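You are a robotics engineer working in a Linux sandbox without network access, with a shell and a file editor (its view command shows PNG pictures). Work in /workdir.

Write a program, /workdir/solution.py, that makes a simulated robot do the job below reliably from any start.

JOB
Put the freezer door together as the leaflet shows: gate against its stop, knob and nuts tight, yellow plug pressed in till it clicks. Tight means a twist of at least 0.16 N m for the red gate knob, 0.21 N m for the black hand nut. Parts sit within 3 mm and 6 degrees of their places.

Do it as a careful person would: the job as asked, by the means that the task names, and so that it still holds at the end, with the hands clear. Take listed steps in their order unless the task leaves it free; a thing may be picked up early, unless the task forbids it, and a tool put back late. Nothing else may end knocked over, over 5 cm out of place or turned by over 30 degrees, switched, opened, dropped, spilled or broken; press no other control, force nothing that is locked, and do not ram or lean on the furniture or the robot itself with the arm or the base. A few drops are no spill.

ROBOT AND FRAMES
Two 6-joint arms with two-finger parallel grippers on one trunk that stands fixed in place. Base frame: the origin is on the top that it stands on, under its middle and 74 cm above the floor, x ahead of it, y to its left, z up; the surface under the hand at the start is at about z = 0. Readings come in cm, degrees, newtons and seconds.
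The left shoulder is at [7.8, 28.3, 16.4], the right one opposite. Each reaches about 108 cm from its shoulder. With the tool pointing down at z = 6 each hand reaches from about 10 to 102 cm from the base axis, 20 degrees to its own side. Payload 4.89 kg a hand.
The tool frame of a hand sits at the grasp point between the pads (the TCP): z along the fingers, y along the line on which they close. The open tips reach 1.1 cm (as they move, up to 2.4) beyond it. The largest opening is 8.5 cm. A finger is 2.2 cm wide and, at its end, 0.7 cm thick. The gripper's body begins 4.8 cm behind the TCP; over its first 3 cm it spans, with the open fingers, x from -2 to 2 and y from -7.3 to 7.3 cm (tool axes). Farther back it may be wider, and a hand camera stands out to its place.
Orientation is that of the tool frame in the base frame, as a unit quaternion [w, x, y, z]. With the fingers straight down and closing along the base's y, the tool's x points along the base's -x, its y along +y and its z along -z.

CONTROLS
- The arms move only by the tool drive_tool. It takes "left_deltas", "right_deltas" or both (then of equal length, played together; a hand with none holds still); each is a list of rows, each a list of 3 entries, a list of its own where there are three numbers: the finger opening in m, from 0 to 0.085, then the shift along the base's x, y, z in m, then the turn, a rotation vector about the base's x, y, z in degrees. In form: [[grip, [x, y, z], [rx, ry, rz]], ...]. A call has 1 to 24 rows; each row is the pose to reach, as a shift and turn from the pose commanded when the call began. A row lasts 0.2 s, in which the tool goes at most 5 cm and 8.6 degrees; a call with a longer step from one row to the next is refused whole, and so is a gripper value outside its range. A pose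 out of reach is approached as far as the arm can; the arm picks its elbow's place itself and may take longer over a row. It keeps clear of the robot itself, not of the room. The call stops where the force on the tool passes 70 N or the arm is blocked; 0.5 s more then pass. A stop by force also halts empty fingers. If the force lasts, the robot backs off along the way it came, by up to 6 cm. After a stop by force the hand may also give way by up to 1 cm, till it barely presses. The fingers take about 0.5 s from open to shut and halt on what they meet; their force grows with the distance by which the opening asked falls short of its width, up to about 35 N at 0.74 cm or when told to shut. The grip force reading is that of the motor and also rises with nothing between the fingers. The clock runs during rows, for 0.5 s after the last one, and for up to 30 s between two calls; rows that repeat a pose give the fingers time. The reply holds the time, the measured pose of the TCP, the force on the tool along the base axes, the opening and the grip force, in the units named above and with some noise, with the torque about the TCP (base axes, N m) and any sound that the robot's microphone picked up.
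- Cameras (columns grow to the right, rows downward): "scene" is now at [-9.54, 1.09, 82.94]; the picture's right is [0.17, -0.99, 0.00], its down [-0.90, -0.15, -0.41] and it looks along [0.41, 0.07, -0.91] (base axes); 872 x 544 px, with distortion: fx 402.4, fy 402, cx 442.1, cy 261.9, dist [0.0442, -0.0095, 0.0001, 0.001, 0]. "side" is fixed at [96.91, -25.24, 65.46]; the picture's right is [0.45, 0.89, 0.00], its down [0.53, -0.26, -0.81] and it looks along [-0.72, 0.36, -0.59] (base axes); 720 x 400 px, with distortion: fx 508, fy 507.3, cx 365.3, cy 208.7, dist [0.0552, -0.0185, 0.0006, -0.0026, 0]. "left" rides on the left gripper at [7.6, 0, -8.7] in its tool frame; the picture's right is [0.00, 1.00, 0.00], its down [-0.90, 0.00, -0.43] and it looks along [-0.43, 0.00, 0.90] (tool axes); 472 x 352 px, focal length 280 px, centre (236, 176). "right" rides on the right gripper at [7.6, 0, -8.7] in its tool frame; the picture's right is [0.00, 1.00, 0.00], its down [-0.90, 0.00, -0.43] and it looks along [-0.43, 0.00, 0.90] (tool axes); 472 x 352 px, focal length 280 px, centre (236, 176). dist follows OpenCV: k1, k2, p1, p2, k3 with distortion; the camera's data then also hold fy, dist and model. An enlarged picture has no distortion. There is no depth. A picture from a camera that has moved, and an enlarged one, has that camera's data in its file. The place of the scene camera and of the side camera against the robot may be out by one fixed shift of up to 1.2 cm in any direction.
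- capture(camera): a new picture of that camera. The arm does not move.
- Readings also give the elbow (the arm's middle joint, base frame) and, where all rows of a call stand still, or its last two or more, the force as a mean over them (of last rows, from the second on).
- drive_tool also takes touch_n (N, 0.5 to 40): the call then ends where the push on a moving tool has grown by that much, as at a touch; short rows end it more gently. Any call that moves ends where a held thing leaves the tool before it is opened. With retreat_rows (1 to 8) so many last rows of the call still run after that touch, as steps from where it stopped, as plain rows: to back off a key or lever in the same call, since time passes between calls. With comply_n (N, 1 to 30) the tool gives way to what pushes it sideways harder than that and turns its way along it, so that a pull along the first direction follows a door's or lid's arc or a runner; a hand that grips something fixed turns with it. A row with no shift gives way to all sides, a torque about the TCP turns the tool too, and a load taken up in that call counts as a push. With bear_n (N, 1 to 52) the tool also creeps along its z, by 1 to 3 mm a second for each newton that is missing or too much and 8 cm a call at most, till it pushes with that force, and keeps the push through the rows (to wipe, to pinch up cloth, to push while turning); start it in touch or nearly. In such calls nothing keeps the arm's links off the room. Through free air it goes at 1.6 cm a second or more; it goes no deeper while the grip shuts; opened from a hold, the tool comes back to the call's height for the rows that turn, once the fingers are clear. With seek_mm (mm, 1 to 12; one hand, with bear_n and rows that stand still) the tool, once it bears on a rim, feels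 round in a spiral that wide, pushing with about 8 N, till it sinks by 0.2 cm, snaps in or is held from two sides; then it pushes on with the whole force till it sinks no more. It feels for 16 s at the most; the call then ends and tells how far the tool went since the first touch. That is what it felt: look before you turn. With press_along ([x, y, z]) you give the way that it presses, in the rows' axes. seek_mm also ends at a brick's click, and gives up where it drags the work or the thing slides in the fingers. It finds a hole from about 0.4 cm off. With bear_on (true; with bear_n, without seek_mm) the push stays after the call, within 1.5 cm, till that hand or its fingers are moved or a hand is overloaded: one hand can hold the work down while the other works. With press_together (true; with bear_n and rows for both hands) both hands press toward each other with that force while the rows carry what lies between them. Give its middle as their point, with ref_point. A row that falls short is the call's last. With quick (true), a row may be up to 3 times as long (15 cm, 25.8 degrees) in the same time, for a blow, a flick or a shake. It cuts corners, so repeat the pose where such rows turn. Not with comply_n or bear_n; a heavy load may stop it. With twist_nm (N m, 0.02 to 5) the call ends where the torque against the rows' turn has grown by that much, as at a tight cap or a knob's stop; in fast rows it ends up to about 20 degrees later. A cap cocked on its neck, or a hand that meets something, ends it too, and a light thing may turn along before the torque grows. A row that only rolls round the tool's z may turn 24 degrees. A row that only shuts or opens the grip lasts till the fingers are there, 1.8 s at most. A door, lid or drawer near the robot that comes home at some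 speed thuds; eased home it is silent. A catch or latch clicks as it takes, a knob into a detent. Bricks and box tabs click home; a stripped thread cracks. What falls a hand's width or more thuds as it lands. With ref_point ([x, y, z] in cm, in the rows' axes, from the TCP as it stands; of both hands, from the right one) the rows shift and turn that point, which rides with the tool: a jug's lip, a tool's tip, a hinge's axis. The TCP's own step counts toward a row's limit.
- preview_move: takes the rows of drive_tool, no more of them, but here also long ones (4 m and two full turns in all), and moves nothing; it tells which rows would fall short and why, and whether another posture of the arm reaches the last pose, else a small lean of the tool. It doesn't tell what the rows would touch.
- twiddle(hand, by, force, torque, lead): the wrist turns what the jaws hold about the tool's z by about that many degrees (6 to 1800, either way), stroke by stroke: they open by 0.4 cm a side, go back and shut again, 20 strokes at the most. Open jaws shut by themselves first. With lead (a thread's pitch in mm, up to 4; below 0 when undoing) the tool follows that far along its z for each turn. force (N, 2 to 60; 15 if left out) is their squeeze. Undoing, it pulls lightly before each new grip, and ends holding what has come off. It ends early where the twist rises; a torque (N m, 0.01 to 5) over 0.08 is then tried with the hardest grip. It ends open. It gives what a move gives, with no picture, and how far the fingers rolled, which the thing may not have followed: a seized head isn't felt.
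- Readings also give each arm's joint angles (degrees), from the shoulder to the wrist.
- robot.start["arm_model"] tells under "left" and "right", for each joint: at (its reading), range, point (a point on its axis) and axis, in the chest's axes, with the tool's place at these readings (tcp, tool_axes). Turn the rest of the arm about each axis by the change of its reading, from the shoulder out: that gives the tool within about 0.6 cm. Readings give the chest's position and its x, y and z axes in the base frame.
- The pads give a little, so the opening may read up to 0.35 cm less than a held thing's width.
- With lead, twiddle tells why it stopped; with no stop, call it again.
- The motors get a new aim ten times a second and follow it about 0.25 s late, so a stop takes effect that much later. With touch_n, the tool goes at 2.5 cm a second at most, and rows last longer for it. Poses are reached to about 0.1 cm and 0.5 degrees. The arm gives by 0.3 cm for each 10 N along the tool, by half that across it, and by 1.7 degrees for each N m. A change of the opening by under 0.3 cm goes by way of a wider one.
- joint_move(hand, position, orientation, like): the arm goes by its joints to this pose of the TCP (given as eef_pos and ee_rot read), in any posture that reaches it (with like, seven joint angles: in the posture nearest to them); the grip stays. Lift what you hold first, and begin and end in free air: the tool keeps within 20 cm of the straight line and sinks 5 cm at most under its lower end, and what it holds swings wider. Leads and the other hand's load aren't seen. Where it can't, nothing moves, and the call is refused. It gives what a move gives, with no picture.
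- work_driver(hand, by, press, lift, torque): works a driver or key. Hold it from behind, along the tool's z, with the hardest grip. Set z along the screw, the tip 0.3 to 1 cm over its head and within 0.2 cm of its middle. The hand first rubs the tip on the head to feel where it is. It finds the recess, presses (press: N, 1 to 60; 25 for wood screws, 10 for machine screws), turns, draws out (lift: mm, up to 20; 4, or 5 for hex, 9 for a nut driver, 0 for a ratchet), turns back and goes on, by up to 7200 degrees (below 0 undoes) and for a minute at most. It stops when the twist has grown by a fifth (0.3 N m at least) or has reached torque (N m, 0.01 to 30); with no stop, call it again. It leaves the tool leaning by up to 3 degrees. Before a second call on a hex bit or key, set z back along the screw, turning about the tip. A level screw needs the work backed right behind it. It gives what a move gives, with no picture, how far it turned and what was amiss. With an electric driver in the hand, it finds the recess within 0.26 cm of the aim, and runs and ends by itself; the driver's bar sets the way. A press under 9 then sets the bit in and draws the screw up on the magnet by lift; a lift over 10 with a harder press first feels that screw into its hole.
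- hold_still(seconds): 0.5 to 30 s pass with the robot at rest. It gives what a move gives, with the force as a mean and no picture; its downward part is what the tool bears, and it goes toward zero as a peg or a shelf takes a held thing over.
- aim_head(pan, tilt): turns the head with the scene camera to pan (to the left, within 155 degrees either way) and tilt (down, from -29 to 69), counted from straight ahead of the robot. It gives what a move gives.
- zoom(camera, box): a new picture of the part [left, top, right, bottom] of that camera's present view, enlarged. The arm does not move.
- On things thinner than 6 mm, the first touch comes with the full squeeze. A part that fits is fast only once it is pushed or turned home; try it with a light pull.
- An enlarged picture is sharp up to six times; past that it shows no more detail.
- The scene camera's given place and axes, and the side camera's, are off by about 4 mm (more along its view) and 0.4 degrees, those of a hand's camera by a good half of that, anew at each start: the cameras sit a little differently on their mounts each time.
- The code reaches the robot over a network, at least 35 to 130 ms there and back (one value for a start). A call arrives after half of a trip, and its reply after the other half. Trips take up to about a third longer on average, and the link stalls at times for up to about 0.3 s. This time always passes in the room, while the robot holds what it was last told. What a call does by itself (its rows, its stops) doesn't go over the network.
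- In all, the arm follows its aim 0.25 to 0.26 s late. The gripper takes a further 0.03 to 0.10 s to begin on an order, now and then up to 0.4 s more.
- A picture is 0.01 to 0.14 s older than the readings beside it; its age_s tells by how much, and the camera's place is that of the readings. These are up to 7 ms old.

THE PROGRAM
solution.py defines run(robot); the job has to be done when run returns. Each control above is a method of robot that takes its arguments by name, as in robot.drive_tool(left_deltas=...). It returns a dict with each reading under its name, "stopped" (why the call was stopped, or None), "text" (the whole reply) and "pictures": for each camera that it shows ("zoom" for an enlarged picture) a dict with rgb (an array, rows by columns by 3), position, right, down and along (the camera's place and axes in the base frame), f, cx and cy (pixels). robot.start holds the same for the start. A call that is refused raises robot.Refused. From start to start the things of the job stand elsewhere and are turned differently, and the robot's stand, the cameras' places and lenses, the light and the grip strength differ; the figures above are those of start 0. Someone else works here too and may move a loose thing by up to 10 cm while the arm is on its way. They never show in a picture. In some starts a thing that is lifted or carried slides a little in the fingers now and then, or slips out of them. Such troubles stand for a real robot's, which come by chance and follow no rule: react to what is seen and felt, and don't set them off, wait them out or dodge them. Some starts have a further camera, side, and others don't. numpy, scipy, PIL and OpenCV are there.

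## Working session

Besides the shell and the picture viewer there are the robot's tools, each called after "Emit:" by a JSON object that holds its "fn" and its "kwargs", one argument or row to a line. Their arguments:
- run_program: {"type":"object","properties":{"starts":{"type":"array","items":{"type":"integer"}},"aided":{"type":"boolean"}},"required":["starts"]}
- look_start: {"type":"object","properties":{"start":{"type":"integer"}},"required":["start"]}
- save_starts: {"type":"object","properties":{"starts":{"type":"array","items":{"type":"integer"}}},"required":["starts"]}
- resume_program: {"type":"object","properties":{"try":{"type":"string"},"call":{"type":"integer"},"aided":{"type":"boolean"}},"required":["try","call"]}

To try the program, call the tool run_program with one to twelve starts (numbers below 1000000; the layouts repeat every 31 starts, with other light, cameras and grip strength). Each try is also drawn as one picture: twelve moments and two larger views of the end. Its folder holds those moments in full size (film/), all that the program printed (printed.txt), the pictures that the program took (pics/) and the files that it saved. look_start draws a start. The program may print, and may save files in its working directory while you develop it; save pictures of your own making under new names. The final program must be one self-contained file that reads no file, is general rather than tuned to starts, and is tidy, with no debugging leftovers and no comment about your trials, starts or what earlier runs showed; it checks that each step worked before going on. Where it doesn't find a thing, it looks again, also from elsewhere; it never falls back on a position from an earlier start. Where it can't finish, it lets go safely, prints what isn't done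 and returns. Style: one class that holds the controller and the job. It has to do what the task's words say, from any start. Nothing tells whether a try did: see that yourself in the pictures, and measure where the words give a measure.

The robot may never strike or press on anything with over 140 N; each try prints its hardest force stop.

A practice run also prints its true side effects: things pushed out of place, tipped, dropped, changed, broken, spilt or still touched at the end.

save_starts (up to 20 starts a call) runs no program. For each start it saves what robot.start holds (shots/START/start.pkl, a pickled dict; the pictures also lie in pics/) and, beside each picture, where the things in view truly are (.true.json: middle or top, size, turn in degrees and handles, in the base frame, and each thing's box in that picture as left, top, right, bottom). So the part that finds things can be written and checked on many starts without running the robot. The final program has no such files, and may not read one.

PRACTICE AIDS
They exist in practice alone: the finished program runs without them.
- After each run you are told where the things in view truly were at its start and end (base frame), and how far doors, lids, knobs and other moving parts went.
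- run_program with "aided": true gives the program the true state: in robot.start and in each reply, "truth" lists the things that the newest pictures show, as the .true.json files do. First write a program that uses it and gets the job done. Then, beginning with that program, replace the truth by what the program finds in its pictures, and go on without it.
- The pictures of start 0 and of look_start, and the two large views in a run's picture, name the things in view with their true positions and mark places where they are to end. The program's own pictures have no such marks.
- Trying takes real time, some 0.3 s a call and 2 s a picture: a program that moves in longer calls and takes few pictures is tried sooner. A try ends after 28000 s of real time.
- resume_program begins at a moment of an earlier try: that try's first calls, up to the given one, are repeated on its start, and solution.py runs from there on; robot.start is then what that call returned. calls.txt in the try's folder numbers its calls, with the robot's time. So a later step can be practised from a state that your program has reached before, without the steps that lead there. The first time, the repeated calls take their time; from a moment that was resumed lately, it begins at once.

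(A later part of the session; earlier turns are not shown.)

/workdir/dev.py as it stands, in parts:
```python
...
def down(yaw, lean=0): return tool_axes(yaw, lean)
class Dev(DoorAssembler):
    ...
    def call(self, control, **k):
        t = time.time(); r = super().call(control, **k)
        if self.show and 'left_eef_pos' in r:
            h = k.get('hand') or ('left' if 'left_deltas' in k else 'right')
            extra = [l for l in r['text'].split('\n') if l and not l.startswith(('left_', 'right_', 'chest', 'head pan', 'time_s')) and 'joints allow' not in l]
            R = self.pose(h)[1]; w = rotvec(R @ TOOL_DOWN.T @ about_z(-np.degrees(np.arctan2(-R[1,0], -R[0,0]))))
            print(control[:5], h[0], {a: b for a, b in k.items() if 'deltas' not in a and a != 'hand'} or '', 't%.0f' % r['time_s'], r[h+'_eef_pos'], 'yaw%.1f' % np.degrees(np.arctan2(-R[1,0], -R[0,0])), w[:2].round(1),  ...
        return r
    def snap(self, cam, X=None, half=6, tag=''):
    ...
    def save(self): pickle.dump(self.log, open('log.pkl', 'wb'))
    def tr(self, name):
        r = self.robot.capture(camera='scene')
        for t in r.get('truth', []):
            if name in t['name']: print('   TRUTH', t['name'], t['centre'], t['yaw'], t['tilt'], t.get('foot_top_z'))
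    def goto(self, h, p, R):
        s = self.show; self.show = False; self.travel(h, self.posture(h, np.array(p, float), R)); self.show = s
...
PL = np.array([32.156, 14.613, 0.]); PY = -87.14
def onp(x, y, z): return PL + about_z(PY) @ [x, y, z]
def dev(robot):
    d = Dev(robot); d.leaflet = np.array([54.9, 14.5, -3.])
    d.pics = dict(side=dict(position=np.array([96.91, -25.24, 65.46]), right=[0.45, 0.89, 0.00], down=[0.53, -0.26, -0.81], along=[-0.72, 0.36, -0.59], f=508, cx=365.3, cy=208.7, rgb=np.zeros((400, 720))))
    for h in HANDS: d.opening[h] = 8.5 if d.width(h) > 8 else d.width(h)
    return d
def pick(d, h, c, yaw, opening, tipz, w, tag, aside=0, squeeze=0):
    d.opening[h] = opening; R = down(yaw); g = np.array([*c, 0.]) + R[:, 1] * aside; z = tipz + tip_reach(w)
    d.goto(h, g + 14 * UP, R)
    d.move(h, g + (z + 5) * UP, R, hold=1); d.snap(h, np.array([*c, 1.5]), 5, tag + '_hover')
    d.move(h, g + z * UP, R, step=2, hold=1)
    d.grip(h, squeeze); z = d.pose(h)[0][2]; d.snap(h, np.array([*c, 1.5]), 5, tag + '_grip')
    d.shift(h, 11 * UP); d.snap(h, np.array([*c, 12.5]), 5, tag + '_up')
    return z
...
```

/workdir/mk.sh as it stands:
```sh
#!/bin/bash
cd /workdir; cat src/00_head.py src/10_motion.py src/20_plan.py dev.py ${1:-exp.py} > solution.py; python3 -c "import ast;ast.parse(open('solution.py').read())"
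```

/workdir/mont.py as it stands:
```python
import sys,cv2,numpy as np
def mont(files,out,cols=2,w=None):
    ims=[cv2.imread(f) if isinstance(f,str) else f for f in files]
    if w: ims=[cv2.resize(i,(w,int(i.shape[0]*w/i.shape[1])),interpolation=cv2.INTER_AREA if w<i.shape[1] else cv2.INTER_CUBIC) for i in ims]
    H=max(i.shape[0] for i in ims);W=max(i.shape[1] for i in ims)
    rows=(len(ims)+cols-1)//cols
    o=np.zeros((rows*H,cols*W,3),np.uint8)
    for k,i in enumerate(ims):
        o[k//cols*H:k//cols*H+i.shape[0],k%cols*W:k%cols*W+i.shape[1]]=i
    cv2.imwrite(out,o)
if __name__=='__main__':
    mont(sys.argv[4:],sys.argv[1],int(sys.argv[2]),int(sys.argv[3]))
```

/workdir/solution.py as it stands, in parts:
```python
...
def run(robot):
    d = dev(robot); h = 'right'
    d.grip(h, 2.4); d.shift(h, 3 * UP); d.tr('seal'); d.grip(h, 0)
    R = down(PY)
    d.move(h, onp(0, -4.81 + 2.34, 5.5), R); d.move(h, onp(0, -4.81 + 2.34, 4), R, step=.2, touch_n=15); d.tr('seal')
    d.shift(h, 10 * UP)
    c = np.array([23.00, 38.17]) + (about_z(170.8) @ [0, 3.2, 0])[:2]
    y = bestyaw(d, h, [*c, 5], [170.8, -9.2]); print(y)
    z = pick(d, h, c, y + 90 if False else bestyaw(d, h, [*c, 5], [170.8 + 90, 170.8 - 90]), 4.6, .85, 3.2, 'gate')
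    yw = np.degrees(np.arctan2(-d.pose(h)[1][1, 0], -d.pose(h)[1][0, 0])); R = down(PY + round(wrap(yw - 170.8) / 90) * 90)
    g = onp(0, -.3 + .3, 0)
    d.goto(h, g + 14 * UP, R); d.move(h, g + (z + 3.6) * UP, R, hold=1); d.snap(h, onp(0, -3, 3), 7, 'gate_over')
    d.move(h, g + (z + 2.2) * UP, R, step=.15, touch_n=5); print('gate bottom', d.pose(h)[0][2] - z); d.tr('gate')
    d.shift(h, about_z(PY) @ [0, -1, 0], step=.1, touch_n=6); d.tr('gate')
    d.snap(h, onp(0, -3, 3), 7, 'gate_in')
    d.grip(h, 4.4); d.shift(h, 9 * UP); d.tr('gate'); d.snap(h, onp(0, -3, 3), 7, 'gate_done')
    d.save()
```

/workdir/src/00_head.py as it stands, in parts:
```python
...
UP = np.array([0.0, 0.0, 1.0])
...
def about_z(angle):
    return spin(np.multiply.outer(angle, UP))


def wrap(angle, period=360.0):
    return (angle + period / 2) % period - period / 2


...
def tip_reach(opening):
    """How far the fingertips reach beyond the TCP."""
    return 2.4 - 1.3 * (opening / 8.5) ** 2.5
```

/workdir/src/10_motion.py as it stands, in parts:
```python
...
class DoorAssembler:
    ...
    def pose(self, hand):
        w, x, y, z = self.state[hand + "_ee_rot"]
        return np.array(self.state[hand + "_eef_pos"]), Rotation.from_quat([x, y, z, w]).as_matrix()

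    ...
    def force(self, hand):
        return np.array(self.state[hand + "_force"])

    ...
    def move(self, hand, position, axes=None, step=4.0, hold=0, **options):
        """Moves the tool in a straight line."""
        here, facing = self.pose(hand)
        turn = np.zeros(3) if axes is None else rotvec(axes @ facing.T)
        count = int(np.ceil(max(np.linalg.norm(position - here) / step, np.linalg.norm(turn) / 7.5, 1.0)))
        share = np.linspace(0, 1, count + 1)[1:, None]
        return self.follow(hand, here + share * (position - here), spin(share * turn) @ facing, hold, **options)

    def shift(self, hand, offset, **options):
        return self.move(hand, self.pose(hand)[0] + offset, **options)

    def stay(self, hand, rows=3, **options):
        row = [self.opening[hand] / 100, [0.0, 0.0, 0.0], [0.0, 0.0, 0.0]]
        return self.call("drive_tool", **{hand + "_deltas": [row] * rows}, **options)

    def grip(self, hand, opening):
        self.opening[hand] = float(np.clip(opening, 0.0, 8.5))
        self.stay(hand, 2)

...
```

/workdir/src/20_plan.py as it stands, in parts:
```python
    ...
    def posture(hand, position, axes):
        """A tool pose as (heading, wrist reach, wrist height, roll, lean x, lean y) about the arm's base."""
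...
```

Emit:
{"fn": "resume_program", "kwargs": {
  "try": "011_start0",
  "call": 44,
  "aided": true
}}

```text
start 0: the program ran to its end; ended at 87 s after 31 calls; force stops 0; side effects: none; picture: runs/012_start0/film.png
truly, at the start (base frame, cm): round steel door plate middle [32.1, 15.8, 4.0], turned -87.0 degrees; red port seal middle [7.3, 22.4, 0.8], turned -99.0 degrees; white slide gate middle [23.0, 38.2, 1.8], turned 171.0 degrees; pressure bar middle [12.8, -28.2, 0.6], turned -139.0 degrees; gate spring middle [15.5, -2.8, 1.0], turned -152.0 degrees; gate spring middle [15.4, 4.8, 1.0], turned 130.0 degrees; steel chute middle [38.2, 42.6, 2.5], turned 39.0 degrees; steel filler neck middle [40.5, -4.5, 2.4], turned 56.0 degrees; black hand nut middle [29.4, -8.4, 0.9], turned -106.0 degrees; black hand nut middle [34.8, -21.7, 0.9], turned 70.0 degrees; red gate knob middle [35.5, 34.7, 1.5], turned -7.0 degrees; yellow filler plug middle [44.4, -17.2, 1.4], turned -42.0 degrees; door leaflet middle [64.5, 14.0, 13.3], turned -90.0 degrees; glove carton middle [68.0, 61.0, 6.0], turned -95.0 degrees
truly, at the end (base frame, cm): round steel door plate middle [32.1, 15.8, 4.0], turned -87.0 degrees; red port seal middle [27.4, 14.5, 1.8], turned 77.0 degrees; white slide gate middle [18.7, 32.8, 1.8], turned 170.0 degrees; pressure bar middle [12.8, -28.2, 0.6], turned -139.0 degrees; gate spring middle [15.5, -2.8, 1.0], turned -152.0 degrees; gate spring middle [15.4, 4.8, 1.0], turned 130.0 degrees; steel chute middle [38.2, 42.6, 2.5], turned 39.0 degrees; steel filler neck middle [40.5, -4.5, 2.4], turned 56.0 degrees; black hand nut middle [29.4, -8.4, 0.9], turned -106.0 degrees; black hand nut middle [34.8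, -21.7, 0.9], turned 70.0 degrees; red gate knob middle [35.5, 34.7, 1.5], turned -7.0 degrees; yellow filler plug middle [44.4, -17.2, 1.4], turned -42.0 degrees; door leaflet middle [64.5, 14.0, 13.3], turned -90.0 degrees
] M [-0.01, 0.02, 0.02] w 2.35 0.0 
drive r  t58 [29.56, 14.72, 7.08] yaw-85.2 [ 0.  -0.5] F [0.3, 0.0, -0.1] M [0.03, 0.0, -0.02] w 2.35 0.0 
   TRUTH red port seal [27.3, 14.5, 1.8] 77.0 0 [1.0, 2.6]
drive r  t59 [29.56, 14.7, 7.12] yaw-85.2 [ 0.  -0.5] F [1.4, 0.0, -0.5] M [0.0, 0.0, 0.0] w 0.0 27.9 
drive r  t60 [29.66, 14.45, 5.38] yaw-87.0 [-0.2  0.1] F [-0.1, -0.3, 0.0] M [0.0, 0.0, 0.0] w 0.0 28.5 
drive r {'touch_n': 15} t62 [29.63, 14.46, 4.97] yaw-87.2 [0.1 0.1] F [0.3, -0.7, 0.6] M [-0.02, -0.02, 0.01] w 0.0 28.0 stopped in row 7: the force on the tool changed by as much as was asked
   TRUTH red port seal [27.4, 14.5, 1.8] 77.0 0 [1.0, 2.6]
drive r  t63 [29.67, 14.6, 15.1] yaw-87.2 [0.2 0. ] F [-1.0, 0.1, 0.0] M [0.02, 0.0, 0.01] w 0.0 28.2 
-9.2
drive r  t70 [22.59, 35.21, 8.19] yaw81.1 [0.1 0.2] F [0.3, 0.3, -0.1] M [-0.05, 0.0, 0.0] w 4.55 0.0 
drive r  t71 [22.47, 34.88, 3.1] yaw80.5 [ 0.1 -0.3] F [0.4, -0.4, 0.0] M [0.0, 0.04, 0.0] w 4.55 0.1 
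drive r  t72 [22.48, 34.88, 3.11] yaw80.5 [ 0.1 -0.3] F [-0.7, 0.4, -0.1] M [-0.01, -0.03, 0.02] w 0.02 27.9 
drive r  t74 [22.37, 34.82, 14.21] yaw80.5 [ 0.3 -0.3] F [0.3, 0.1, -0.6] M [0.03, 0.02, -0.02] w 0.02 28.3 
drive r  t78 [32.04, 14.81, 6.75] yaw-177.0 [ 0.  -0.1] F [-0.5, 1.1, -1.5] M [0.02, -0.03, 0.0] w 0.02 28.2 
drive r {'touch_n': 5} t81 [32.24, 14.36, 5.18] yaw-177.5 [0. 0.] F [0.8, 0.0, -0.1] M [0.02, -0.01, 0.01] w 0.02 28.1 
gate bottom 2.07
   TRUTH white slide gate [18.7, 32.8, 1.8] 170.0 0 [0.0, 3.6]
   TRUTH gate spring [15.5, -2.8, 1.0] -152.0 0 [0.0, 2.0]
   TRUTH gate spring [15.4, 4.8, 1.0] 130.0 0 [0.0, 2.0]
   TRUTH red gate knob [35.5, 34.7, 1.5] -7.0 0 [0.0, 2.9]
drive r {'touch_n': 6} t84 [31.27, 14.27, 5.22] yaw-177.5 [ 0.  -0.1] F [0.2, -0.4, 0.0] M [0.0, 0.01, 0.02] w 0.02 28.5 
   TRUTH white slide gate [18.7, 32.8, 1.8] 170.0 0 [0.0, 3.6]
   TRUTH gate spring [15.5, -2.8, 1.0] -152.0 0 [0.0, 2.0]
   TRUTH gate spring [15.4, 4.8, 1.0] 130.0 0 [0.0, 2.0]
   TRUTH red gate knob [35.5, 34.7, 1.5] -7.0 0 [0.0, 2.9]
drive r  t86 [31.27, 14.27, 5.23] yaw-177.5 [ 0.  -0.1] F [-0.4, -0.1, -0.3] M [-0.02, -0.01, -0.02] w 4.34 0.0 
drive r  t87 [31.29, 14.33, 14.26] yaw-177.5 [ 0.1 -0.1] F [0.2, -1.2, 0.5] M [0.0, -0.03, 0.04] w 4.34 0.1 
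   TRUTH white slide gate [18.7, 32.8, 1.8] 170.0 0 [0.0, 3.6]
   TRUTH gate spring [15.5, -2.8, 1.0] -152.0 0 [0.0, 2.0]
   TRUTH gate spring [15.4, 4.8, 1.0] 130.0 0 [0.0, 2.0]
   TRUTH red gate knob [35.5, 34.7, 1.5] -7.0 0 [0.0, 2.9]
```

```bash
cd /workdir && python3 mont.py /tmp/m.png 3 472 runs/012_start0/s0[1-3]*.png; cat runs/012_start0/calls.txt | tail -32 | tr '\n' ';'
```

```text
44 55.5 s drive_tool;45 56.7 s drive_tool;46 57.5 s drive_tool;47 57.6 s capture;48 58.8 s drive_tool;49 59.6 s drive_tool;50 61.5 s drive_tool;51 61.6 s capture;52 62.8 s drive_tool;53 62.9 s preview_move;54 67.5 s drive_tool;55 68.5 s drive_tool;56 69.6 s drive_tool;57 69.7 s zoom;58 71.1 s drive_tool;59 72.5 s drive_tool;60 72.6 s zoom;61 73.8 s drive_tool;62 73.9 s zoom;63 74.0 s preview_move;64 77.4 s drive_tool;65 78.5 s drive_tool;66 78.6 s zoom;67 81.2 s drive_tool;68 81.3 s capture;69 84.1 s drive_tool;70 84.2 s capture;71 84.3 s zoom;72 85.7 s drive_tool;73 86.9 s drive_tool;74 87.0 s capture;75 87.1 s zoom;
```

View /tmp/m.png

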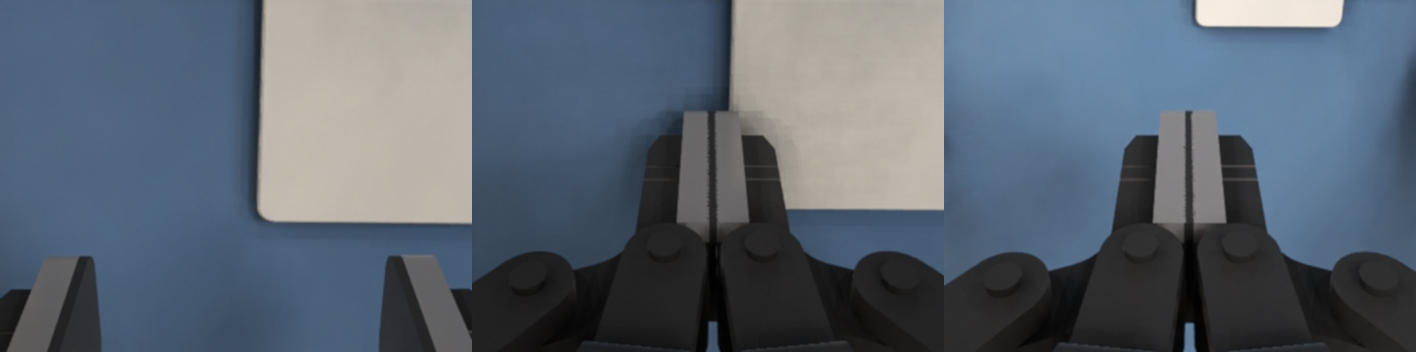

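```bash
cd /workdir && python3 - <<'EOF'
s=open('dev.py').read()
s=s[:s.index("def pick(")]
s=s.replace("""        for t in r.get('truth', []):
            if name in t['name']: print('   TRUTH', t['name'], t['centre'], t['yaw'], t['tilt'], t.get('foot_top_z'))""","""        T = [t for t in r.get('truth', []) if t['name'].endswith(name)]
        for t in T:
            if show: print('   TRUTH', name, (about_z(-PY) @ (np.array(t['centre']) - PL)).round(2), 'yaw', wrap(t['yaw'] - PY).round(), 'tilt', t['tilt'], t.get('foot_top_z'))
        return T""").replace("def tr(self, name):","def tr(self, name, show=True):")
s+='''def yawof(d, h):
    R = d.pose(h)[1]; return np.degrees(np.arctan2(-R[1, 0], -R[0, 0]))
def bestyaw(d, h, p, yaws):
    return min(yaws, key=lambda y: abs(d.posture(h, np.array(p, float), down(y))[3]))
def pick(d, h, name, near, off, rel, opening, tipz, w, squeeze=0, aside=0):
    """rel: tool yaws relative to the part (None: any); returns TCP height at the grasp and yaw relative to the part"""
    d.opening[h] = opening; z = tipz + tip_reach(w); c = np.array([*near, 0.]); last = None
    for i in range(4):
        T = d.tr(name, False) or [t for t in d.robot.capture(camera=h).get('truth', []) if t['name'].endswith(name)]
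        t = min(T, key=lambda t: np.hypot(*(t['centre'][:2] - c[:2])))
        c = np.array([*t['centre'][:2], 0.]) + about_z(t['yaw']) @ [*off, 0]
        if last is not None and np.linalg.norm(c - last) < .3: break
        last = c; y = bestyaw(d, h, c + 5 * UP, t['yaw'] + np.array(rel)); R = down(y); g = c + R[:, 1] * aside
        d.goto(h, g + 14 * UP, R); d.move(h, g + (z + 6) * UP, R, hold=1)
    d.snap(h, c + 1.5 * UP, 5, name + '_hover')
    d.move(h, g + z * UP, R, step=2, hold=1)
    d.grip(h, squeeze); z = d.pose(h)[0][2]; d.snap(h, c + 1.5 * UP, 5, name + '_grip')
    d.shift(h, 11 * UP); d.snap(h, c + 12.5 * UP, 5, name + '_up')
    return z, y - t['yaw']
def put(d, h, xy, yaw, z, seat, start, tag, touch=5, seek=True):
    R = down(yaw); g = onp(*xy, 0)
    d.goto(h, g + (z + 10.5) * UP, R); d.move(h, g + (z + start) * UP, R, hold=1); d.snap(h, g + (start + 1) * UP, 7, tag + '_over')
    d.move(h, g + (z + seat - .4) * UP, R, step=.2, touch_n=touch); b = d.pose(h)[0][2] - z; print(tag, 'bottom %.2f' % b); d.tr(tag)
    if seek and b > seat + .25:
        d.stay(h, 3, bear_n=8, seek_mm=4); b = d.pose(h)[0][2] - z; print(tag, 'bottom %.2f' % b); d.tr(tag)
        if b > seat + .25:
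            d.shift(h, (seat - .4 - b) * UP, step=.2, touch_n=touch); b = d.pose(h)[0][2] - z; print(tag, 'bottom %.2f' % b); d.tr(tag)
    d.snap(h, g + (seat + 1) * UP, 7, tag + '_in')
'''
open('dev.py','w').write(s)
EOF
cat > exp.py <<'EOF'
def run(robot):
    d = dev(robot); h = 'right'
    z, rel = pick(d, h, 'gate', (23, 38), (0, 3.2), [90, -90], 4.6, .85, 3.2)
    put(d, h, (0, 0), PY + rel, z, 2.6, 3.6, 'gate')
    d.shift(h, about_z(PY) @ [0, -1, 0], step=.1, touch_n=6); d.tr('gate')
    d.grip(h, 4.4); d.shift(h, 9 * UP); d.tr('gate'); d.snap(h, onp(0, -3, 3), 7, 'gate_done')
    z, rel = pick(d, h, 'knob', (35.5, 34.7), (0, 0), np.arange(12) * 30, 4.4, .6, 2.9)
    put(d, h, (0, -.3), PY + 180, z, 5.2, 6.8, 'knob', seek=False)
    d.save()
EOF
./mk.sh
```

```text
(no output)
```

Emit:
{"fn": "resume_program", "kwargs": {
  "try": "012_start0",
  "call": 52,
  "aided": true
}}

```text
start 0: the program crashed; ended at 84 s after 22 calls; force stops 0; side effects: door gate is still touched; picture: runs/013_start0/film.png
truly, at the start (base frame, cm): round steel door plate middle [32.1, 15.8, 4.0], turned -87.0 degrees; red port seal middle [7.3, 22.4, 0.8], turned -99.0 degrees; white slide gate middle [23.0, 38.2, 1.8], turned 171.0 degrees; pressure bar middle [12.8, -28.2, 0.6], turned -139.0 degrees; gate spring middle [15.5, -2.8, 1.0], turned -152.0 degrees; gate spring middle [15.4, 4.8, 1.0], turned 130.0 degrees; steel chute middle [38.2, 42.6, 2.5], turned 39.0 degrees; steel filler neck middle [40.5, -4.5, 2.4], turned 56.0 degrees; black hand nut middle [29.4, -8.4, 0.9], turned -106.0 degrees; black hand nut middle [34.8, -21.7, 0.9], turned 70.0 degrees; red gate knob middle [35.5, 34.7, 1.5], turned -7.0 degrees; yellow filler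 plug middle [44.4, -17.2, 1.4], turned -42.0 degrees; door leaflet middle [64.5, 14.0, 13.3], turned -90.0 degrees; glove carton middle [68.0, 61.0, 6.0], turned -95.0 degrees
truly, at the end (base frame, cm): round steel door plate middle [32.1, 15.8, 4.0], turned -87.0 degrees; red port seal middle [27.4, 14.5, 1.8], turned 77.0 degrees; white slide gate middle [28.9, 14.5, 4.4], turned -88.0 degrees; pressure bar middle [12.8, -28.2, 0.6], turned -139.0 degrees; gate spring middle [15.5, -2.8, 1.0], turned -152.0 degrees; gate spring middle [15.4, 4.8, 1.0], turned 130.0 degrees; steel chute middle [38.2, 42.6, 2.5], turned 39.0 degrees; steel filler neck middle [40.5, -4.5, 2.4], turned 56.0 degrees; black hand nut middle [29.4, -8.4, 0.9], turned -106.0 degrees; black hand nut middle [34.8, -21.7, 0.9], turned 70.0 degrees; red gate knob middle [35.5, 34.7, 1.5], turned -7.0 degrees; yellow filler plug middle [44.4, -17.2, 1.4], turned -42.0 degrees; door leaflet middle [64.5, 14.0, 13.3], turned -90.0 degrees
drive r  t70 [22.53, 35.17, 9.24] yaw80.9 [0.2 0.3] F [-0.8, -0.3, 0.0] M [0.0, 0.0, 0.0] w 4.57 0.1 
drive r  t72 [18.27, 29.68, 9.17] yaw80.0 [-0.2  0. ] F [0.6, 0.7, -0.7] M [-0.01, -0.01, -0.03] w 4.57 0.0 
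drive r  t74 [17.99, 29.63, 3.04] yaw80.0 [-0.2  0. ] F [0.1, 0.0, -0.2] M [-0.01, 0.02, 0.01] w 4.57 0.0 
drive r  t75 [18.0, 29.64, 3.07] yaw80.0 [-0.  -0.2] F [-1.1, 0.4, 1.0] M [-0.01, -0.01, 0.03] w 3.2 35.0 
drive r  t77 [18.05, 29.73, 13.99] yaw80.0 [-0.2  0. ] F [0.4, -1.0, 0.4] M [0.01, 0.01, 0.02] w 3.2 34.9 
drive r  t81 [32.27, 14.52, 6.47] yaw-177.3 [ 0.1 -0.2] F [0.6, 0.3, -0.5] M [0.02, -0.01, -0.02] w 3.2 34.1 
drive r {'touch_n': 5} t84 [32.13, 14.64, 5.66] yaw-177.1 [ 0.1 -0.1] F [-0.3, -0.8, 0.9] M [-0.02, -0.02, 0.06] w 3.2 34.8 stopped in row 7: the force on the tool changed by as much as was asked
gate bottom 2.59
Traceback (most recent call last):
  File "solution.py", line 400, in run
    put(d, h, (0, 0), PY + rel, z, 2.6, 3.6, 'gate')
    ~~~^^^^^^^^^^^^^^^^^^^^^^^^^^^^^^^^^^^^^^^^^^^^^
  File "solution.py", line 391, in put
    d.move(h, g + (z + seat - .4) * UP, R, step=.2, touch_n=touch); b = d.pose(h)[0][2] - z; print(tag, 'bottom %.2f' % b); d.tr(tag)
                                                                                                                            ~~~~^^^^^
  File "solution.py", line 356, in tr
    if show: print('   TRUTH', name, (about_z(-PY) @ (np.array(t['centre']) - PL)).round(2), 'yaw', wrap(t['yaw'] - PY).round(), 'tilt', t['tilt'], t.get('foot_top_z'))
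                                                                                                    ^^^^^^^^^^^^^^^^^^^^^^^^^
AttributeError: 'float' object has no attribute 'round'
```

```bash
cd /workdir && r=$(ls -d runs/*|tail -1); cut -c1-230 $r/printed.txt | head -12; python3 mont.py /tmp/m.png 4 472 $r/s*.png; tail -3 $r/calls.txt
```

```text
drive r  t70 [22.53, 35.17, 9.24] yaw80.9 [0.2 0.3] F [-0.8, -0.3, 0.0] M [0.0, 0.0, 0.0] w 4.57 0.1 
drive r  t72 [18.27, 29.68, 9.17] yaw80.0 [-0.2  0. ] F [0.6, 0.7, -0.7] M [-0.01, -0.01, -0.03] w 4.57 0.0 
drive r  t74 [17.99, 29.63, 3.04] yaw80.0 [-0.2  0. ] F [0.1, 0.0, -0.2] M [-0.01, 0.02, 0.01] w 4.57 0.0 
drive r  t75 [18.0, 29.64, 3.07] yaw80.0 [-0.  -0.2] F [-1.1, 0.4, 1.0] M [-0.01, -0.01, 0.03] w 3.2 35.0 
drive r  t77 [18.05, 29.73, 13.99] yaw80.0 [-0.2  0. ] F [0.4, -1.0, 0.4] M [0.01, 0.01, 0.02] w 3.2 34.9 
drive r  t81 [32.27, 14.52, 6.47] yaw-177.3 [ 0.1 -0.2] F [0.6, 0.3, -0.5] M [0.02, -0.01, -0.02] w 3.2 34.1 
drive r {'touch_n': 5} t84 [32.13, 14.64, 5.66] yaw-177.1 [ 0.1 -0.1] F [-0.3, -0.8, 0.9] M [-0.02, -0.02, 0.06] w 3.2 34.8 stopped in row 7: the force on the tool changed by as much as was asked
gate bottom 2.59
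Traceback (most recent call last):
72 81.5 s zoom
73 83.7 s drive_tool
74 83.8 s capture
```

View /tmp/m.png

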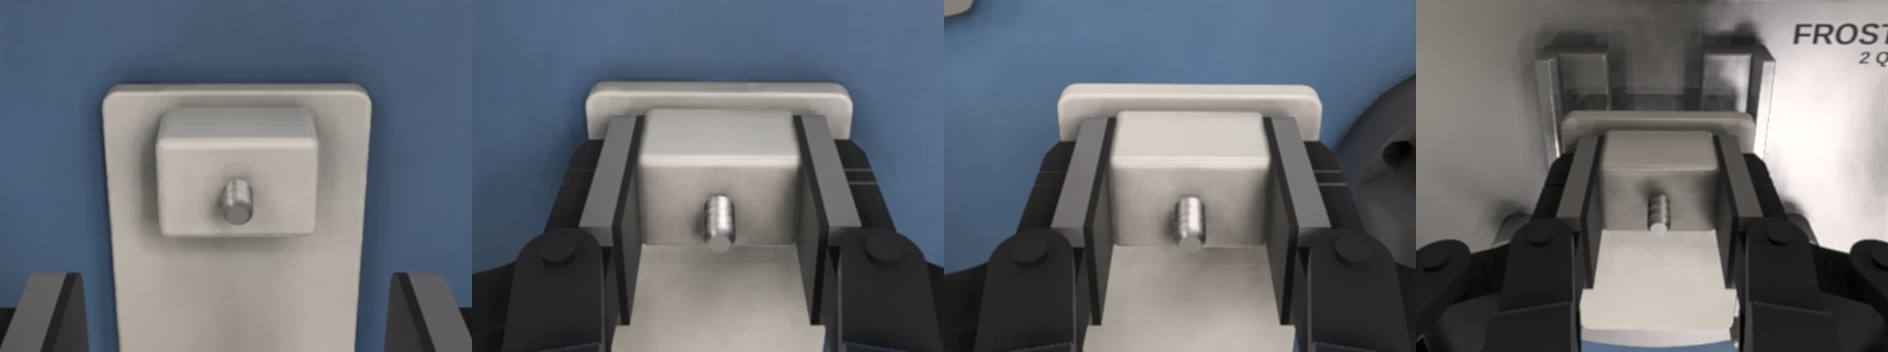

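```bash
cd /workdir && sed -i "s/wrap(t\['yaw'\] - PY).round()/round(wrap(t['yaw'] - PY))/" dev.py && sed -i 's/    for h in HANDS: d.opening\[h\] = .*/    for h in HANDS: d.opening[h] = 0 if d.state[h + "_gripper_force"] > 5 else min(8.5, d.width(h) + .04)/' dev.py && cat > exp.py <<'EOF'
def run(robot):
    d = dev(robot); h = 'right'
    d.shift(h, about_z(PY) @ [0, -1, 0], step=.1, touch_n=6); d.tr('gate')
    d.grip(h, 4.4); d.shift(h, 9 * UP); d.tr('gate'); d.snap(h, onp(0, -3, 3), 7, 'gate_done')
    z, rel = pick(d, h, 'knob', (35.5, 34.7), (0, 0), np.arange(12) * 30, 4.4, .6, 2.9)
    put(d, h, (0, -.3), PY + 180, z, 5.2, 6.8, 'knob', seek=False)
    d.save()
EOF
./mk.sh; cat > show.sh <<'EOF'
#!/bin/bash
cd /workdir; r=$(ls -d runs/*|tail -1); cut -c1-${1:-330} $r/printed.txt | head -${2:-40}; ls $r/s*.png >/dev/null 2>&1 && python3 mont.py /tmp/m.png 4 472 $r/s[0-9]*.png; tail -2 $r/calls.txt
EOF
chmod +x show.sh
```

```text
(no output)
```

Emit:
{"fn": "resume_program", "kwargs": {
  "try": "013_start0",
  "call": 74,
  "aided": true
}}

```text
start 0: the program ran to its end; ended at 103 s after 24 calls; force stops 0; side effects: door knob is still touched; picture: runs/014_start0/film.png
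truly, at the start (base frame, cm): round steel door plate middle [32.1, 15.8, 4.0], turned -87.0 degrees; red port seal middle [7.3, 22.4, 0.8], turned -99.0 degrees; white slide gate middle [23.0, 38.2, 1.8], turned 171.0 degrees; pressure bar middle [12.8, -28.2, 0.6], turned -139.0 degrees; gate spring middle [15.5, -2.8, 1.0], turned -152.0 degrees; gate spring middle [15.4, 4.8, 1.0], turned 130.0 degrees; steel chute middle [38.2, 42.6, 2.5], turned 39.0 degrees; steel filler neck middle [40.5, -4.5, 2.4], turned 56.0 degrees; black hand nut middle [29.4, -8.4, 0.9], turned -106.0 degrees; black hand nut middle [34.8, -21.7, 0.9], turned 70.0 degrees; red gate knob middle [35.5, 34.7, 1.5], turned -7.0 degrees; yellow filler plug middle [44.4, -17.2, 1.4], turned -42.0 degrees; door leaflet middle [64.5, 14.0, 13.3], turned -90.0 degrees; glove carton middle [68.0, 61.0, 6.0], turned -95.0 degrees
truly, at the end (base frame, cm): round steel door plate middle [32.1, 15.8, 4.0], turned -87.0 degrees; red port seal middle [27.3, 14.5, 1.8], turned 77.0 degrees; white slide gate middle [28.7, 14.4, 4.4], turned -87.0 degrees; pressure bar middle [12.8, -28.2, 0.6], turned -139.0 degrees; gate spring middle [15.5, -2.8, 1.0], turned -152.0 degrees; gate spring middle [15.4, 4.8, 1.0], turned 130.0 degrees; steel chute middle [38.2, 42.6, 2.5], turned 39.0 degrees; steel filler neck middle [40.5, -4.5, 2.4], turned 56.0 degrees; black hand nut middle [29.4, -8.4, 0.9], turned -106.0 degrees; black hand nut middle [34.8, -21.7, 0.9], turned 70.0 degrees; red gate knob middle [31.9, 14.6, 7.3], turned 33.0 degrees; yellow filler plug middle [44.4, -17.2, 1.4], turned -42.0 degrees; door leaflet middle [64.5, 14.0, 13.3], turned -90.0 degrees
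drive r {'touch_n': 6} t86 [31.92, 14.64, 5.69] yaw-177.4 [-0.3 -0.1] F [0.7, -1.2, -1.1] M [-0.01, -0.03, 0.03] w 3.17 34.9 stopped in row 6: the force on the tool changed by as much as was asked
   TRUTH gate [-0.06 -3.46  4.4 ] yaw -1 tilt 0 [2.6, 6.3]
drive r  t87 [31.88, 14.74, 5.69] yaw-177.4 [-0.3 -0.1] F [-0.1, 0.5, 0.2] M [0.01, 0.01, 0.0] w 4.38 0.0 
drive r  t88 [31.76, 14.62, 14.7] yaw-177.4 [-0.2 -0.2] F [1.4, 0.1, -0.7] M [-0.04, 0.0, 0.0] w 4.38 0.0 
   TRUTH gate [-0.06 -3.46  4.4 ] yaw 0 tilt 0 [2.6, 6.2]
drive r  t94 [35.53, 34.76, 9.03] yaw53.0 [ 0.4 -0.1] F [0.1, -0.3, -1.1] M [0.05, 0.01, 0.03] w 4.38 0.0 
drive r  t96 [35.49, 34.75, 2.9] yaw53.0 [-0.3  0. ] F [-0.2, 0.1, 0.0] M [0.03, -0.01, 0.01] w 4.38 0.0 
drive r  t97 [35.5, 34.75, 2.9] yaw53.0 [-0.3  0. ] F [0.2, 0.3, 0.1] M [0.0, -0.01, -0.01] w 2.88 34.8 
drive r  t98 [35.47, 34.79, 13.87] yaw53.0 [-0.3  0. ] F [0.1, 0.0, -0.2] M [-0.01, -0.01, 0.01] w 2.88 35.3 
drive r  t101 [31.89, 14.68, 9.73] yaw92.8 [ 0.  -0.3] F [-1.1, 1.0, -0.2] M [-0.02, 0.0, -0.01] w 2.88 34.3 
drive r {'touch_n': 5} t103 [31.87, 14.56, 8.72] yaw92.8 [ 0.  -0.3] F [0.9, -0.4, -0.2] M [0.03, -0.01, 0.01] w 2.88 35.1 stopped in row 8: the force on the tool changed by as much as was asked
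knob bottom 5.82
   TRUTH knob [ 0.   -0.26  7.3 ] yaw 120 tilt 0 [5.8, 8.7]
```

```bash
cd /workdir && ./show.sh 200 3
```

```text
drive r {'touch_n': 6} t86 [31.92, 14.64, 5.69] yaw-177.4 [-0.3 -0.1] F [0.7, -1.2, -1.1] M [-0.01, -0.03, 0.03] w 3.17 34.9 stopped in row 6: the force on the tool changed by as much as was asked
   TRUTH gate [-0.06 -3.46  4.4 ] yaw -1 tilt 0 [2.6, 6.3]
drive r  t87 [31.88, 14.74, 5.69] yaw-177.4 [-0.3 -0.1] F [-0.1, 0.5, 0.2] M [0.01, 0.01, 0.0] w 4.38 0.0 
97 103.2 s capture
98 103.3 s zoom
```

View /tmp/m.png

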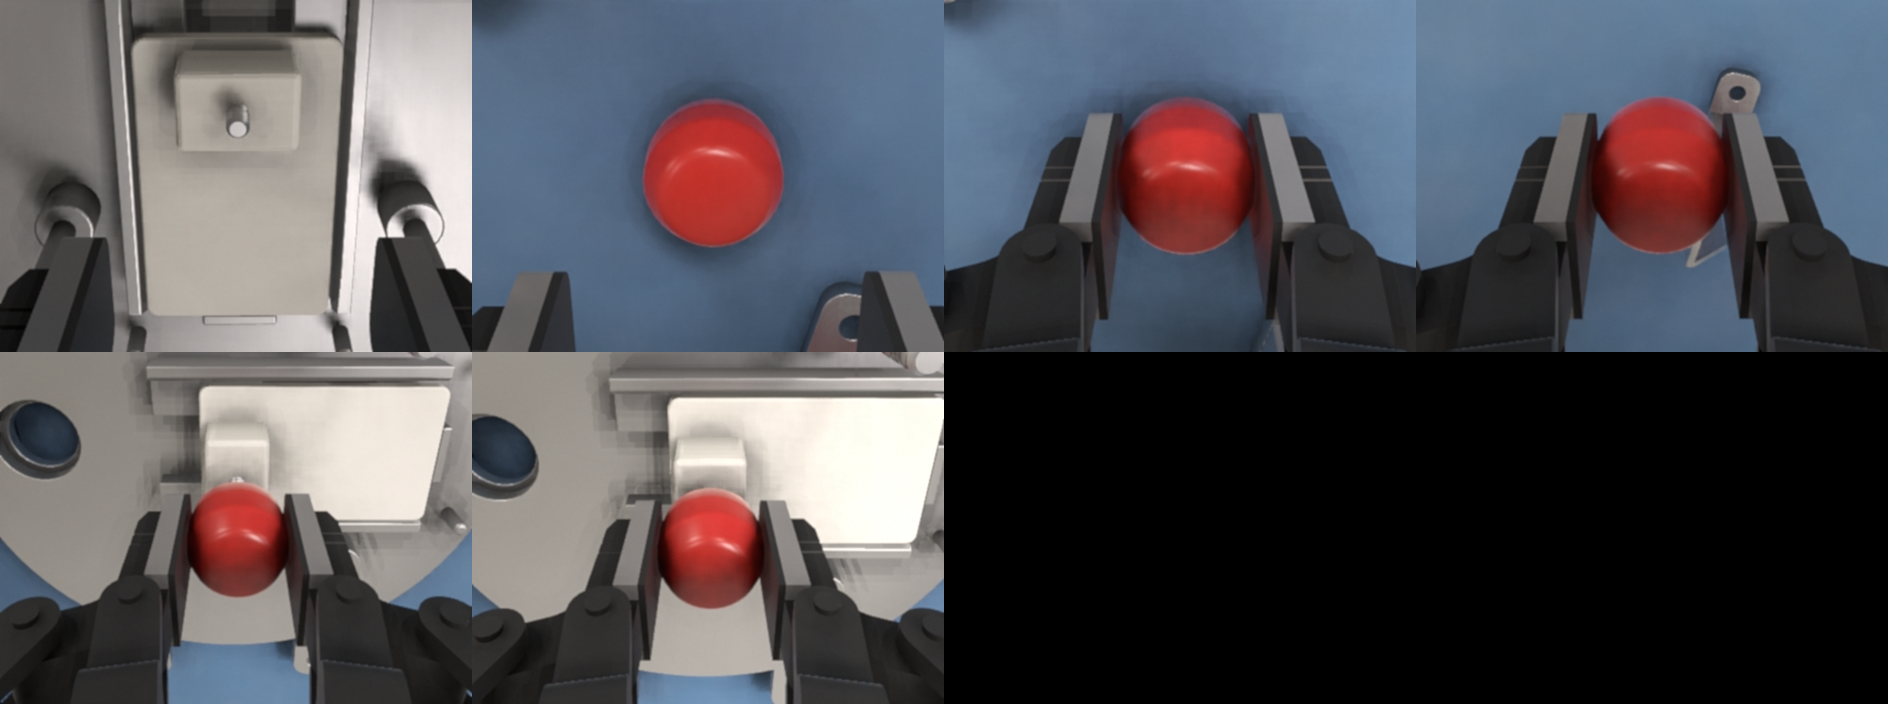

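```bash
cd /workdir && cat > exp.py <<'EOF'
def run(robot):
    d = dev(robot); h = 'right'
    for i in range(8):
        r = d.call('twiddle', hand=h, by=360, force=15, torque=.2, lead=1.25); d.tr('knob')
        if i == 0: print(r['text'][-900:])
        if 'twist' in r['text'].lower() and i > 0 and r['stopped']: break
    d.snap(h, onp(0, -.3, 6), 5, 'k'); d.tr('gate')
    d.save()
EOF
./mk.sh
```

```text
(no output)
```

Emit:
{"fn": "resume_program", "kwargs": {
  "try": "014_start0",
  "call": 98,
  "aided": true
}}

```text
start 0: the program ran to its end; ended at 266 s after 14 calls; force stops 0; side effects: none; picture: runs/015_start0/film.png
truly, at the start (base frame, cm): round steel door plate middle [32.1, 15.8, 4.0], turned -87.0 degrees; red port seal middle [7.3, 22.4, 0.8], turned -99.0 degrees; white slide gate middle [23.0, 38.2, 1.8], turned 171.0 degrees; pressure bar middle [12.8, -28.2, 0.6], turned -139.0 degrees; gate spring middle [15.5, -2.8, 1.0], turned -152.0 degrees; gate spring middle [15.4, 4.8, 1.0], turned 130.0 degrees; steel chute middle [38.2, 42.6, 2.5], turned 39.0 degrees; steel filler neck middle [40.5, -4.5, 2.4], turned 56.0 degrees; black hand nut middle [29.4, -8.4, 0.9], turned -106.0 degrees; black hand nut middle [34.8, -21.7, 0.9], turned 70.0 degrees; red gate knob middle [35.5, 34.7, 1.5], turned -7.0 degrees; yellow filler plug middle [44.4, -17.2, 1.4], turned -42.0 degrees; door leaflet middle [64.5, 14.0, 13.3], turned -90.0 degrees; glove carton middle [68.0, 61.0, 6.0], turned -95.0 degrees
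truly, at the end (base frame, cm): round steel door plate middle [32.1, 15.8, 4.0], turned -87.0 degrees; white slide gate middle [28.8, 14.4, 4.4], turned -87.0 degrees; pressure bar middle [12.8, -28.2, 0.6], turned -139.0 degrees; gate spring middle [15.5, -2.8, 1.0], turned -152.0 degrees; gate spring middle [15.4, 4.8, 1.0], turned 130.0 degrees; steel chute middle [38.2, 42.6, 2.5], turned 39.0 degrees; steel filler neck middle [40.5, -4.5, 2.4], turned 56.0 degrees; black hand nut middle [29.4, -8.4, 0.9], turned -106.0 degrees; black hand nut middle [34.8, -21.7, 0.9], turned 70.0 degrees; red gate knob middle [32.0, 14.6, 6.7], turned 35.0 degrees; yellow filler plug middle [44.4, -17.2, 1.4], turned -42.0 degrees; door leaflet middle [64.5, 14.0, 13.3], turned -90.0 degrees
twidd r {'by': 360, 'force': 15, 'torque': 0.2, 'lead': 1.25} t122 [31.94, 14.54, 8.64] yaw-86.9 [-0.2 -0. ] F [-0.2, 0.4, 0.4] M [0.0, 0.01, -0.02] w 4.22 0.0 fingers rolled: 360.0 | strokes: 3
   TRUTH knob [ 0.   -0.26  7.2 ] yaw 120 tilt 0 [5.7, 8.6]
time_s: 122.1
left_eef_pos: [8.48, 10.93, 67.87]
left_ee_rot: [0.0, 0.499, 0.866, 0.001]
left_force: [0.3, 0.7, -0.5]
left_mean force: [-0.06, -0.09, -0.16]
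left_moment: [-0.02, 0.0, 0.02]
left_gripper_width: 8.53
left_gripper_force: 0.1
left_joint angles: [60.0, -3.5, 0.0, 35.4, 32.0, 90.1, 0.2]
left_elbow: [4.22, 43.95, 58.7]
right_eef_pos: [31.94, 14.54, 8.64]
right_ee_rot: [0.001, 0.688, 0.726, -0.001]
right_force: [-0.2, 0.4, 0.4]
right_mean force: [-0.07, -0.04, 0.03]
right_moment: [0.0, 0.01, -0.02]
right_gripper_width: 4.22
right_gripper_force: 0.0
right_joint angles: [53.0, 25.5, 0.0, 98.5, 123.8, 90.1, 139.9]
right_elbow: [16.73, -26.84, 54.65]
chest position: [-0.0, 0.01, 16.4]
chest axes: [[1.0, 0.0, 0.0], [0.0, 1.0, 0.0], [0.0, 0.0, 1.0]]
head pan, tilt: [9.6, 65.5]
fingers rolled: 360.0
strokes: 3
twidd r {'by': 360, 'force': 15, 'torque': 0.2, 'lead': 1.25} t150 [31.93, 14.6, 8.66] yaw-86.8 [-0.4 -0.1] F [0.3, -0.4, 0.4] M [-0.01, 0.0, 0.05] w 4.22 0.0 fingers rolled: 360.0 | strokes: 3
   TRUTH knob [ 0.   -0.26  7.1 ] yaw 120 tilt 0 [5.6, 8.5]
twidd r {'by': 360, 'force': 15, 'torque': 0.2, 'lead': 1.25} t176 [31.97, 14.65, 8.59] yaw-86.7 [-0.3  0.2] F [-0.1, -0.2, -0.2] M [0.0, 0.0, 0.0] w 4.22 0.1 fingers rolled: 360.0 | strokes: 3
   TRUTH knob [ 0.01 -0.16  7.  ] yaw 121 tilt 0 [5.5, 8.4]
twidd r {'by': 360, 'force': 15, 'torque': 0.2, 'lead': 1.25} t204 [31.93, 14.72, 8.6] yaw-86.7 [-0.2  0.3] F [0.7, -0.5, -0.3] M [-0.01, -0.04, 0.05] w 4.28 0.1 fingers rolled: 360.0 | strokes: 3
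   TRUTH knob [ 0.   -0.26  6.9 ] yaw 121 tilt 0 [5.4, 8.3]
twidd r {'by': 360, 'force': 15, 'torque': 0.2, 'lead': 1.25} t230 [31.93, 14.62, 8.52] yaw-86.7 [-0.   0.3] F [0.3, -0.1, -0.2] M [0.0, 0.03, -0.01] w 4.28 0.0 fingers rolled: 360.0 | strokes: 3
   TRUTH knob [-0.1  -0.25  6.8 ] yaw 121 tilt 0 [5.3, 8.2]
twidd r {'by': 360, 'force': 15, 'torque': 0.2, 'lead': 1.25} t265 [31.92, 14.58, 8.5] yaw-24.1 [0.4 0.6] F [0.1, -0.3, 0.8] M [-0.01, 0.0, 0.01] w 4.28 0.0 fingers rolled: 314.0 | strokes: 4 | stopped: the twist at the wrist rose to the torque asked for
   TRUTH knob [ 0.01 -0.16  6.7 ] yaw 122 tilt 0 [5.2, 8.1]
   TRUTH gate [ 0.05 -3.36  4.4 ] yaw 0 tilt 0 [2.6, 6.2]
```

```bash
cd /workdir && ./show.sh 600 24 | grep -v '^left_\|^right_\|^chest'
```

```text
twidd r {'by': 360, 'force': 15, 'torque': 0.2, 'lead': 1.25} t122 [31.94, 14.54, 8.64] yaw-86.9 [-0.2 -0. ] F [-0.2, 0.4, 0.4] M [0.0, 0.01, -0.02] w 4.22 0.0 fingers rolled: 360.0 | strokes: 3
   TRUTH knob [ 0.   -0.26  7.2 ] yaw 120 tilt 0 [5.7, 8.6]
time_s: 122.1
head pan, tilt: [9.6, 65.5]
111 265.4 s zoom
112 265.5 s capture
```

```bash
cd /workdir && cat > exp.py <<'EOF'
def run(robot):
    d = dev(robot); h = 'right'; d.show = False
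    d.grip(h, 0); y0 = yawof(d, h)
    for i in range(45):
        r = d.call('drive_tool', right_deltas=[[0, [0, 0, 0], [0, 0, -3]]] * 2)
        m = [r['right_moment'][2]] + [d.stay(h, 1)['right_moment'][2]]
        extra = [l for l in r['text'].split('\n') if l and not l.startswith(('left_', 'right_', 'chest', 'head pan', 'time_s')) and 'joints allow' not in l]
        print('%.1f' % (y0 - yawof(d, h)), m, d.force(h), extra, end='; ' if i % 2 == 0 else '\n')
        if i % 10 == 9: d.tr('knob')
EOF
./mk.sh
```

```text
(no output)
```

Emit:
{"fn": "resume_program", "kwargs": {
  "try": "015_start0",
  "call": 112,
  "aided": true
}}

```text
start 0: the program ran to its end; ended at 346 s after 95 calls; force stops 0; side effects: door knob is still touched; picture: runs/016_start0/film.png
truly, at the start (base frame, cm): round steel door plate middle [32.1, 15.8, 4.0], turned -87.0 degrees; red port seal middle [7.3, 22.4, 0.8], turned -99.0 degrees; white slide gate middle [23.0, 38.2, 1.8], turned 171.0 degrees; pressure bar middle [12.8, -28.2, 0.6], turned -139.0 degrees; gate spring middle [15.5, -2.8, 1.0], turned -152.0 degrees; gate spring middle [15.4, 4.8, 1.0], turned 130.0 degrees; steel chute middle [38.2, 42.6, 2.5], turned 39.0 degrees; steel filler neck middle [40.5, -4.5, 2.4], turned 56.0 degrees; black hand nut middle [29.4, -8.4, 0.9], turned -106.0 degrees; black hand nut middle [34.8, -21.7, 0.9], turned 70.0 degrees; red gate knob middle [35.5, 34.7, 1.5], turned -7.0 degrees; yellow filler plug middle [44.4, -17.2, 1.4], turned -42.0 degrees; door leaflet middle [64.5, 14.0, 13.3], turned -90.0 degrees; glove carton middle [68.0, 61.0, 6.0], turned -95.0 degrees
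truly, at the end (base frame, cm): round steel door plate middle [32.1, 15.8, 4.0], turned -87.0 degrees; red port seal middle [27.3, 14.4, 1.8], turned 77.0 degrees; white slide gate middle [30.8, 14.1, 5.2], turned -91.0 degrees; pressure bar middle [12.8, -28.2, 0.6], turned -139.0 degrees; gate spring middle [15.5, -2.8, 1.0], turned -152.0 degrees; gate spring middle [15.4, 4.8, 1.0], turned 130.0 degrees; steel chute middle [38.2, 42.6, 2.5], turned 39.0 degrees; steel filler neck middle [40.5, -4.5, 2.4], turned 56.0 degrees; black hand nut middle [29.4, -8.4, 0.9], turned -106.0 degrees; black hand nut middle [34.8, -21.7, 0.9], turned 70.0 degrees; red gate knob middle [34.0, 13.3, 7.4], turned 28.0 degrees; yellow filler plug middle [44.4, -17.2, 1.4], turned -42.0 degrees; door leaflet middle [64.5, 14.0, 13.3], turned -90.0 degrees
2.7 [0.25, 0.28] [-0.9 -1.2 -0.2] []; 5.5 [0.38, 0.38] [ 0.  -0.3  0.4] []
8.4 [0.32, 0.32] [-0.3 -0.6 -0.9] []; 11.4 [0.34, 0.33] [ 0.3  0.1 -0.3] []
14.4 [0.33, 0.31] [ 0.  -1.1  0.2] []; 17.5 [0.3, 0.32] [-0.4 -1.1  1.1] []
20.5 [0.31, 0.29] [ 0.9  0.5 -0.4] []; 23.3 [0.41, 0.45] [ 0.  -0.2  0.7] []
26.2 [0.41, 0.41] [ 0.1 -0.3  0.8] []; 29.2 [0.47, 0.45] [-1.6 -0.4 -0.1] []
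   TRUTH knob [ 0.01 -0.16  6.7 ] yaw 119 tilt 0 [5.2, 8.1]
32.4 [0.39, 0.38] [-1.8 -2.3 -0.4] []; 35.3 [0.3, 0.31] [-1.   0.4 -0.5] []
38.8 [0.3, 0.22] [-0.1 -0.8  0. ] []; 41.3 [0.3, 0.27] [0.1 0.  0.1] []
44.6 [0.29, 0.27] [-0.4  0.2  0.7] []; 47.4 [0.42, 0.4] [1.3 0.  0.3] []
50.1 [0.41, 0.42] [ 0.1 -0.4  0.1] []; 53.3 [0.4, 0.41] [ 0.   0.4 -0.1] []
56.5 [0.44, 0.39] [-0.5  0.2  0.7] []; 59.5 [0.32, 0.28] [-0.1  0.5 -0.4] []
   TRUTH knob [ 0.01 -0.06  6.7 ] yaw 119 tilt 0 [5.2, 8.2]
62.2 [0.39, 0.38] [ 0.  -0.5  0.4] []; 65.5 [0.4, 0.37] [-0.9  0.4  0.6] []
68.5 [0.33, 0.35] [0.2 0.1 0. ] []; 71.6 [0.32, 0.32] [-0.5 -0.1  0.9] []
74.5 [0.21, 0.19] [-0.1  3.1  0.5] []; 77.5 [0.32, 0.32] [-0.7 -0.1  0.4] []
80.5 [0.39, 0.36] [0.9 0.8 0. ] []; 83.3 [0.51, 0.5] [0.4 0.2 0.2] []
86.3 [0.44, 0.44] [ 0.3  0.1 -0.2] []; 89.2 [0.44, 0.44] [0.  0.2 0.3] []
   TRUTH knob [ 0.11 -0.16  6.8 ] yaw 119 tilt 1 [5.3, 8.2]
92.2 [0.34, 0.31] [-0.1  0.5  0.4] []; 95.3 [0.33, 0.33] [ 0.6  0.5 -0.6] []
97.9 [0.36, 0.31] [-0.8  1.7  0.5] []; 98.4 [0.32, 0.29] [-1.5  1.9  0.6] ['right hand out of reach, approached as far as the arm can: row 1 (row 1: joint 6 at its end (1 is at the shoulder); short by 0.1 cm and 3.0 degrees)']
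98.7 [0.22, 0.2] [-3.   4.5  0.7] []; 99.4 [0.27, 0.25] [-3.7  5.3  0.6] []
99.9 [0.01, 0.02] [-2.3  7.1  2. ] []; 100.4 [-0.03, -0.02] [-3.8  7.7  3.7] ['right hand out of reach, approached as far as the arm can: row 2 (row 2: joint 6 at its end (1 is at the shoulder); short by 0.3 cm and 3.0 degrees)']
100.8 [0.0, -0.01] [-3.9  8.4  3.6] []; 101.3 [0.05, 0.03] [-3.9  9.9  5.5] []
   TRUTH knob [0.66 0.91 7.1 ] yaw 117 tilt 9 [5.3, 8.8]
101.3 [0.04, 0.04] [-3.6 10.4  7.9] []; 101.8 [-0.01, 0.02] [-4.6 12.1  6.8] []
102.3 [0.04, -0.01] [-5.1 11.9  9.5] []; 102.7 [0.03, 0.03] [-4.7 11.3 11.2] []
102.7 [0.01, 0.03] [-5.9 11.4 10.2] [];
```

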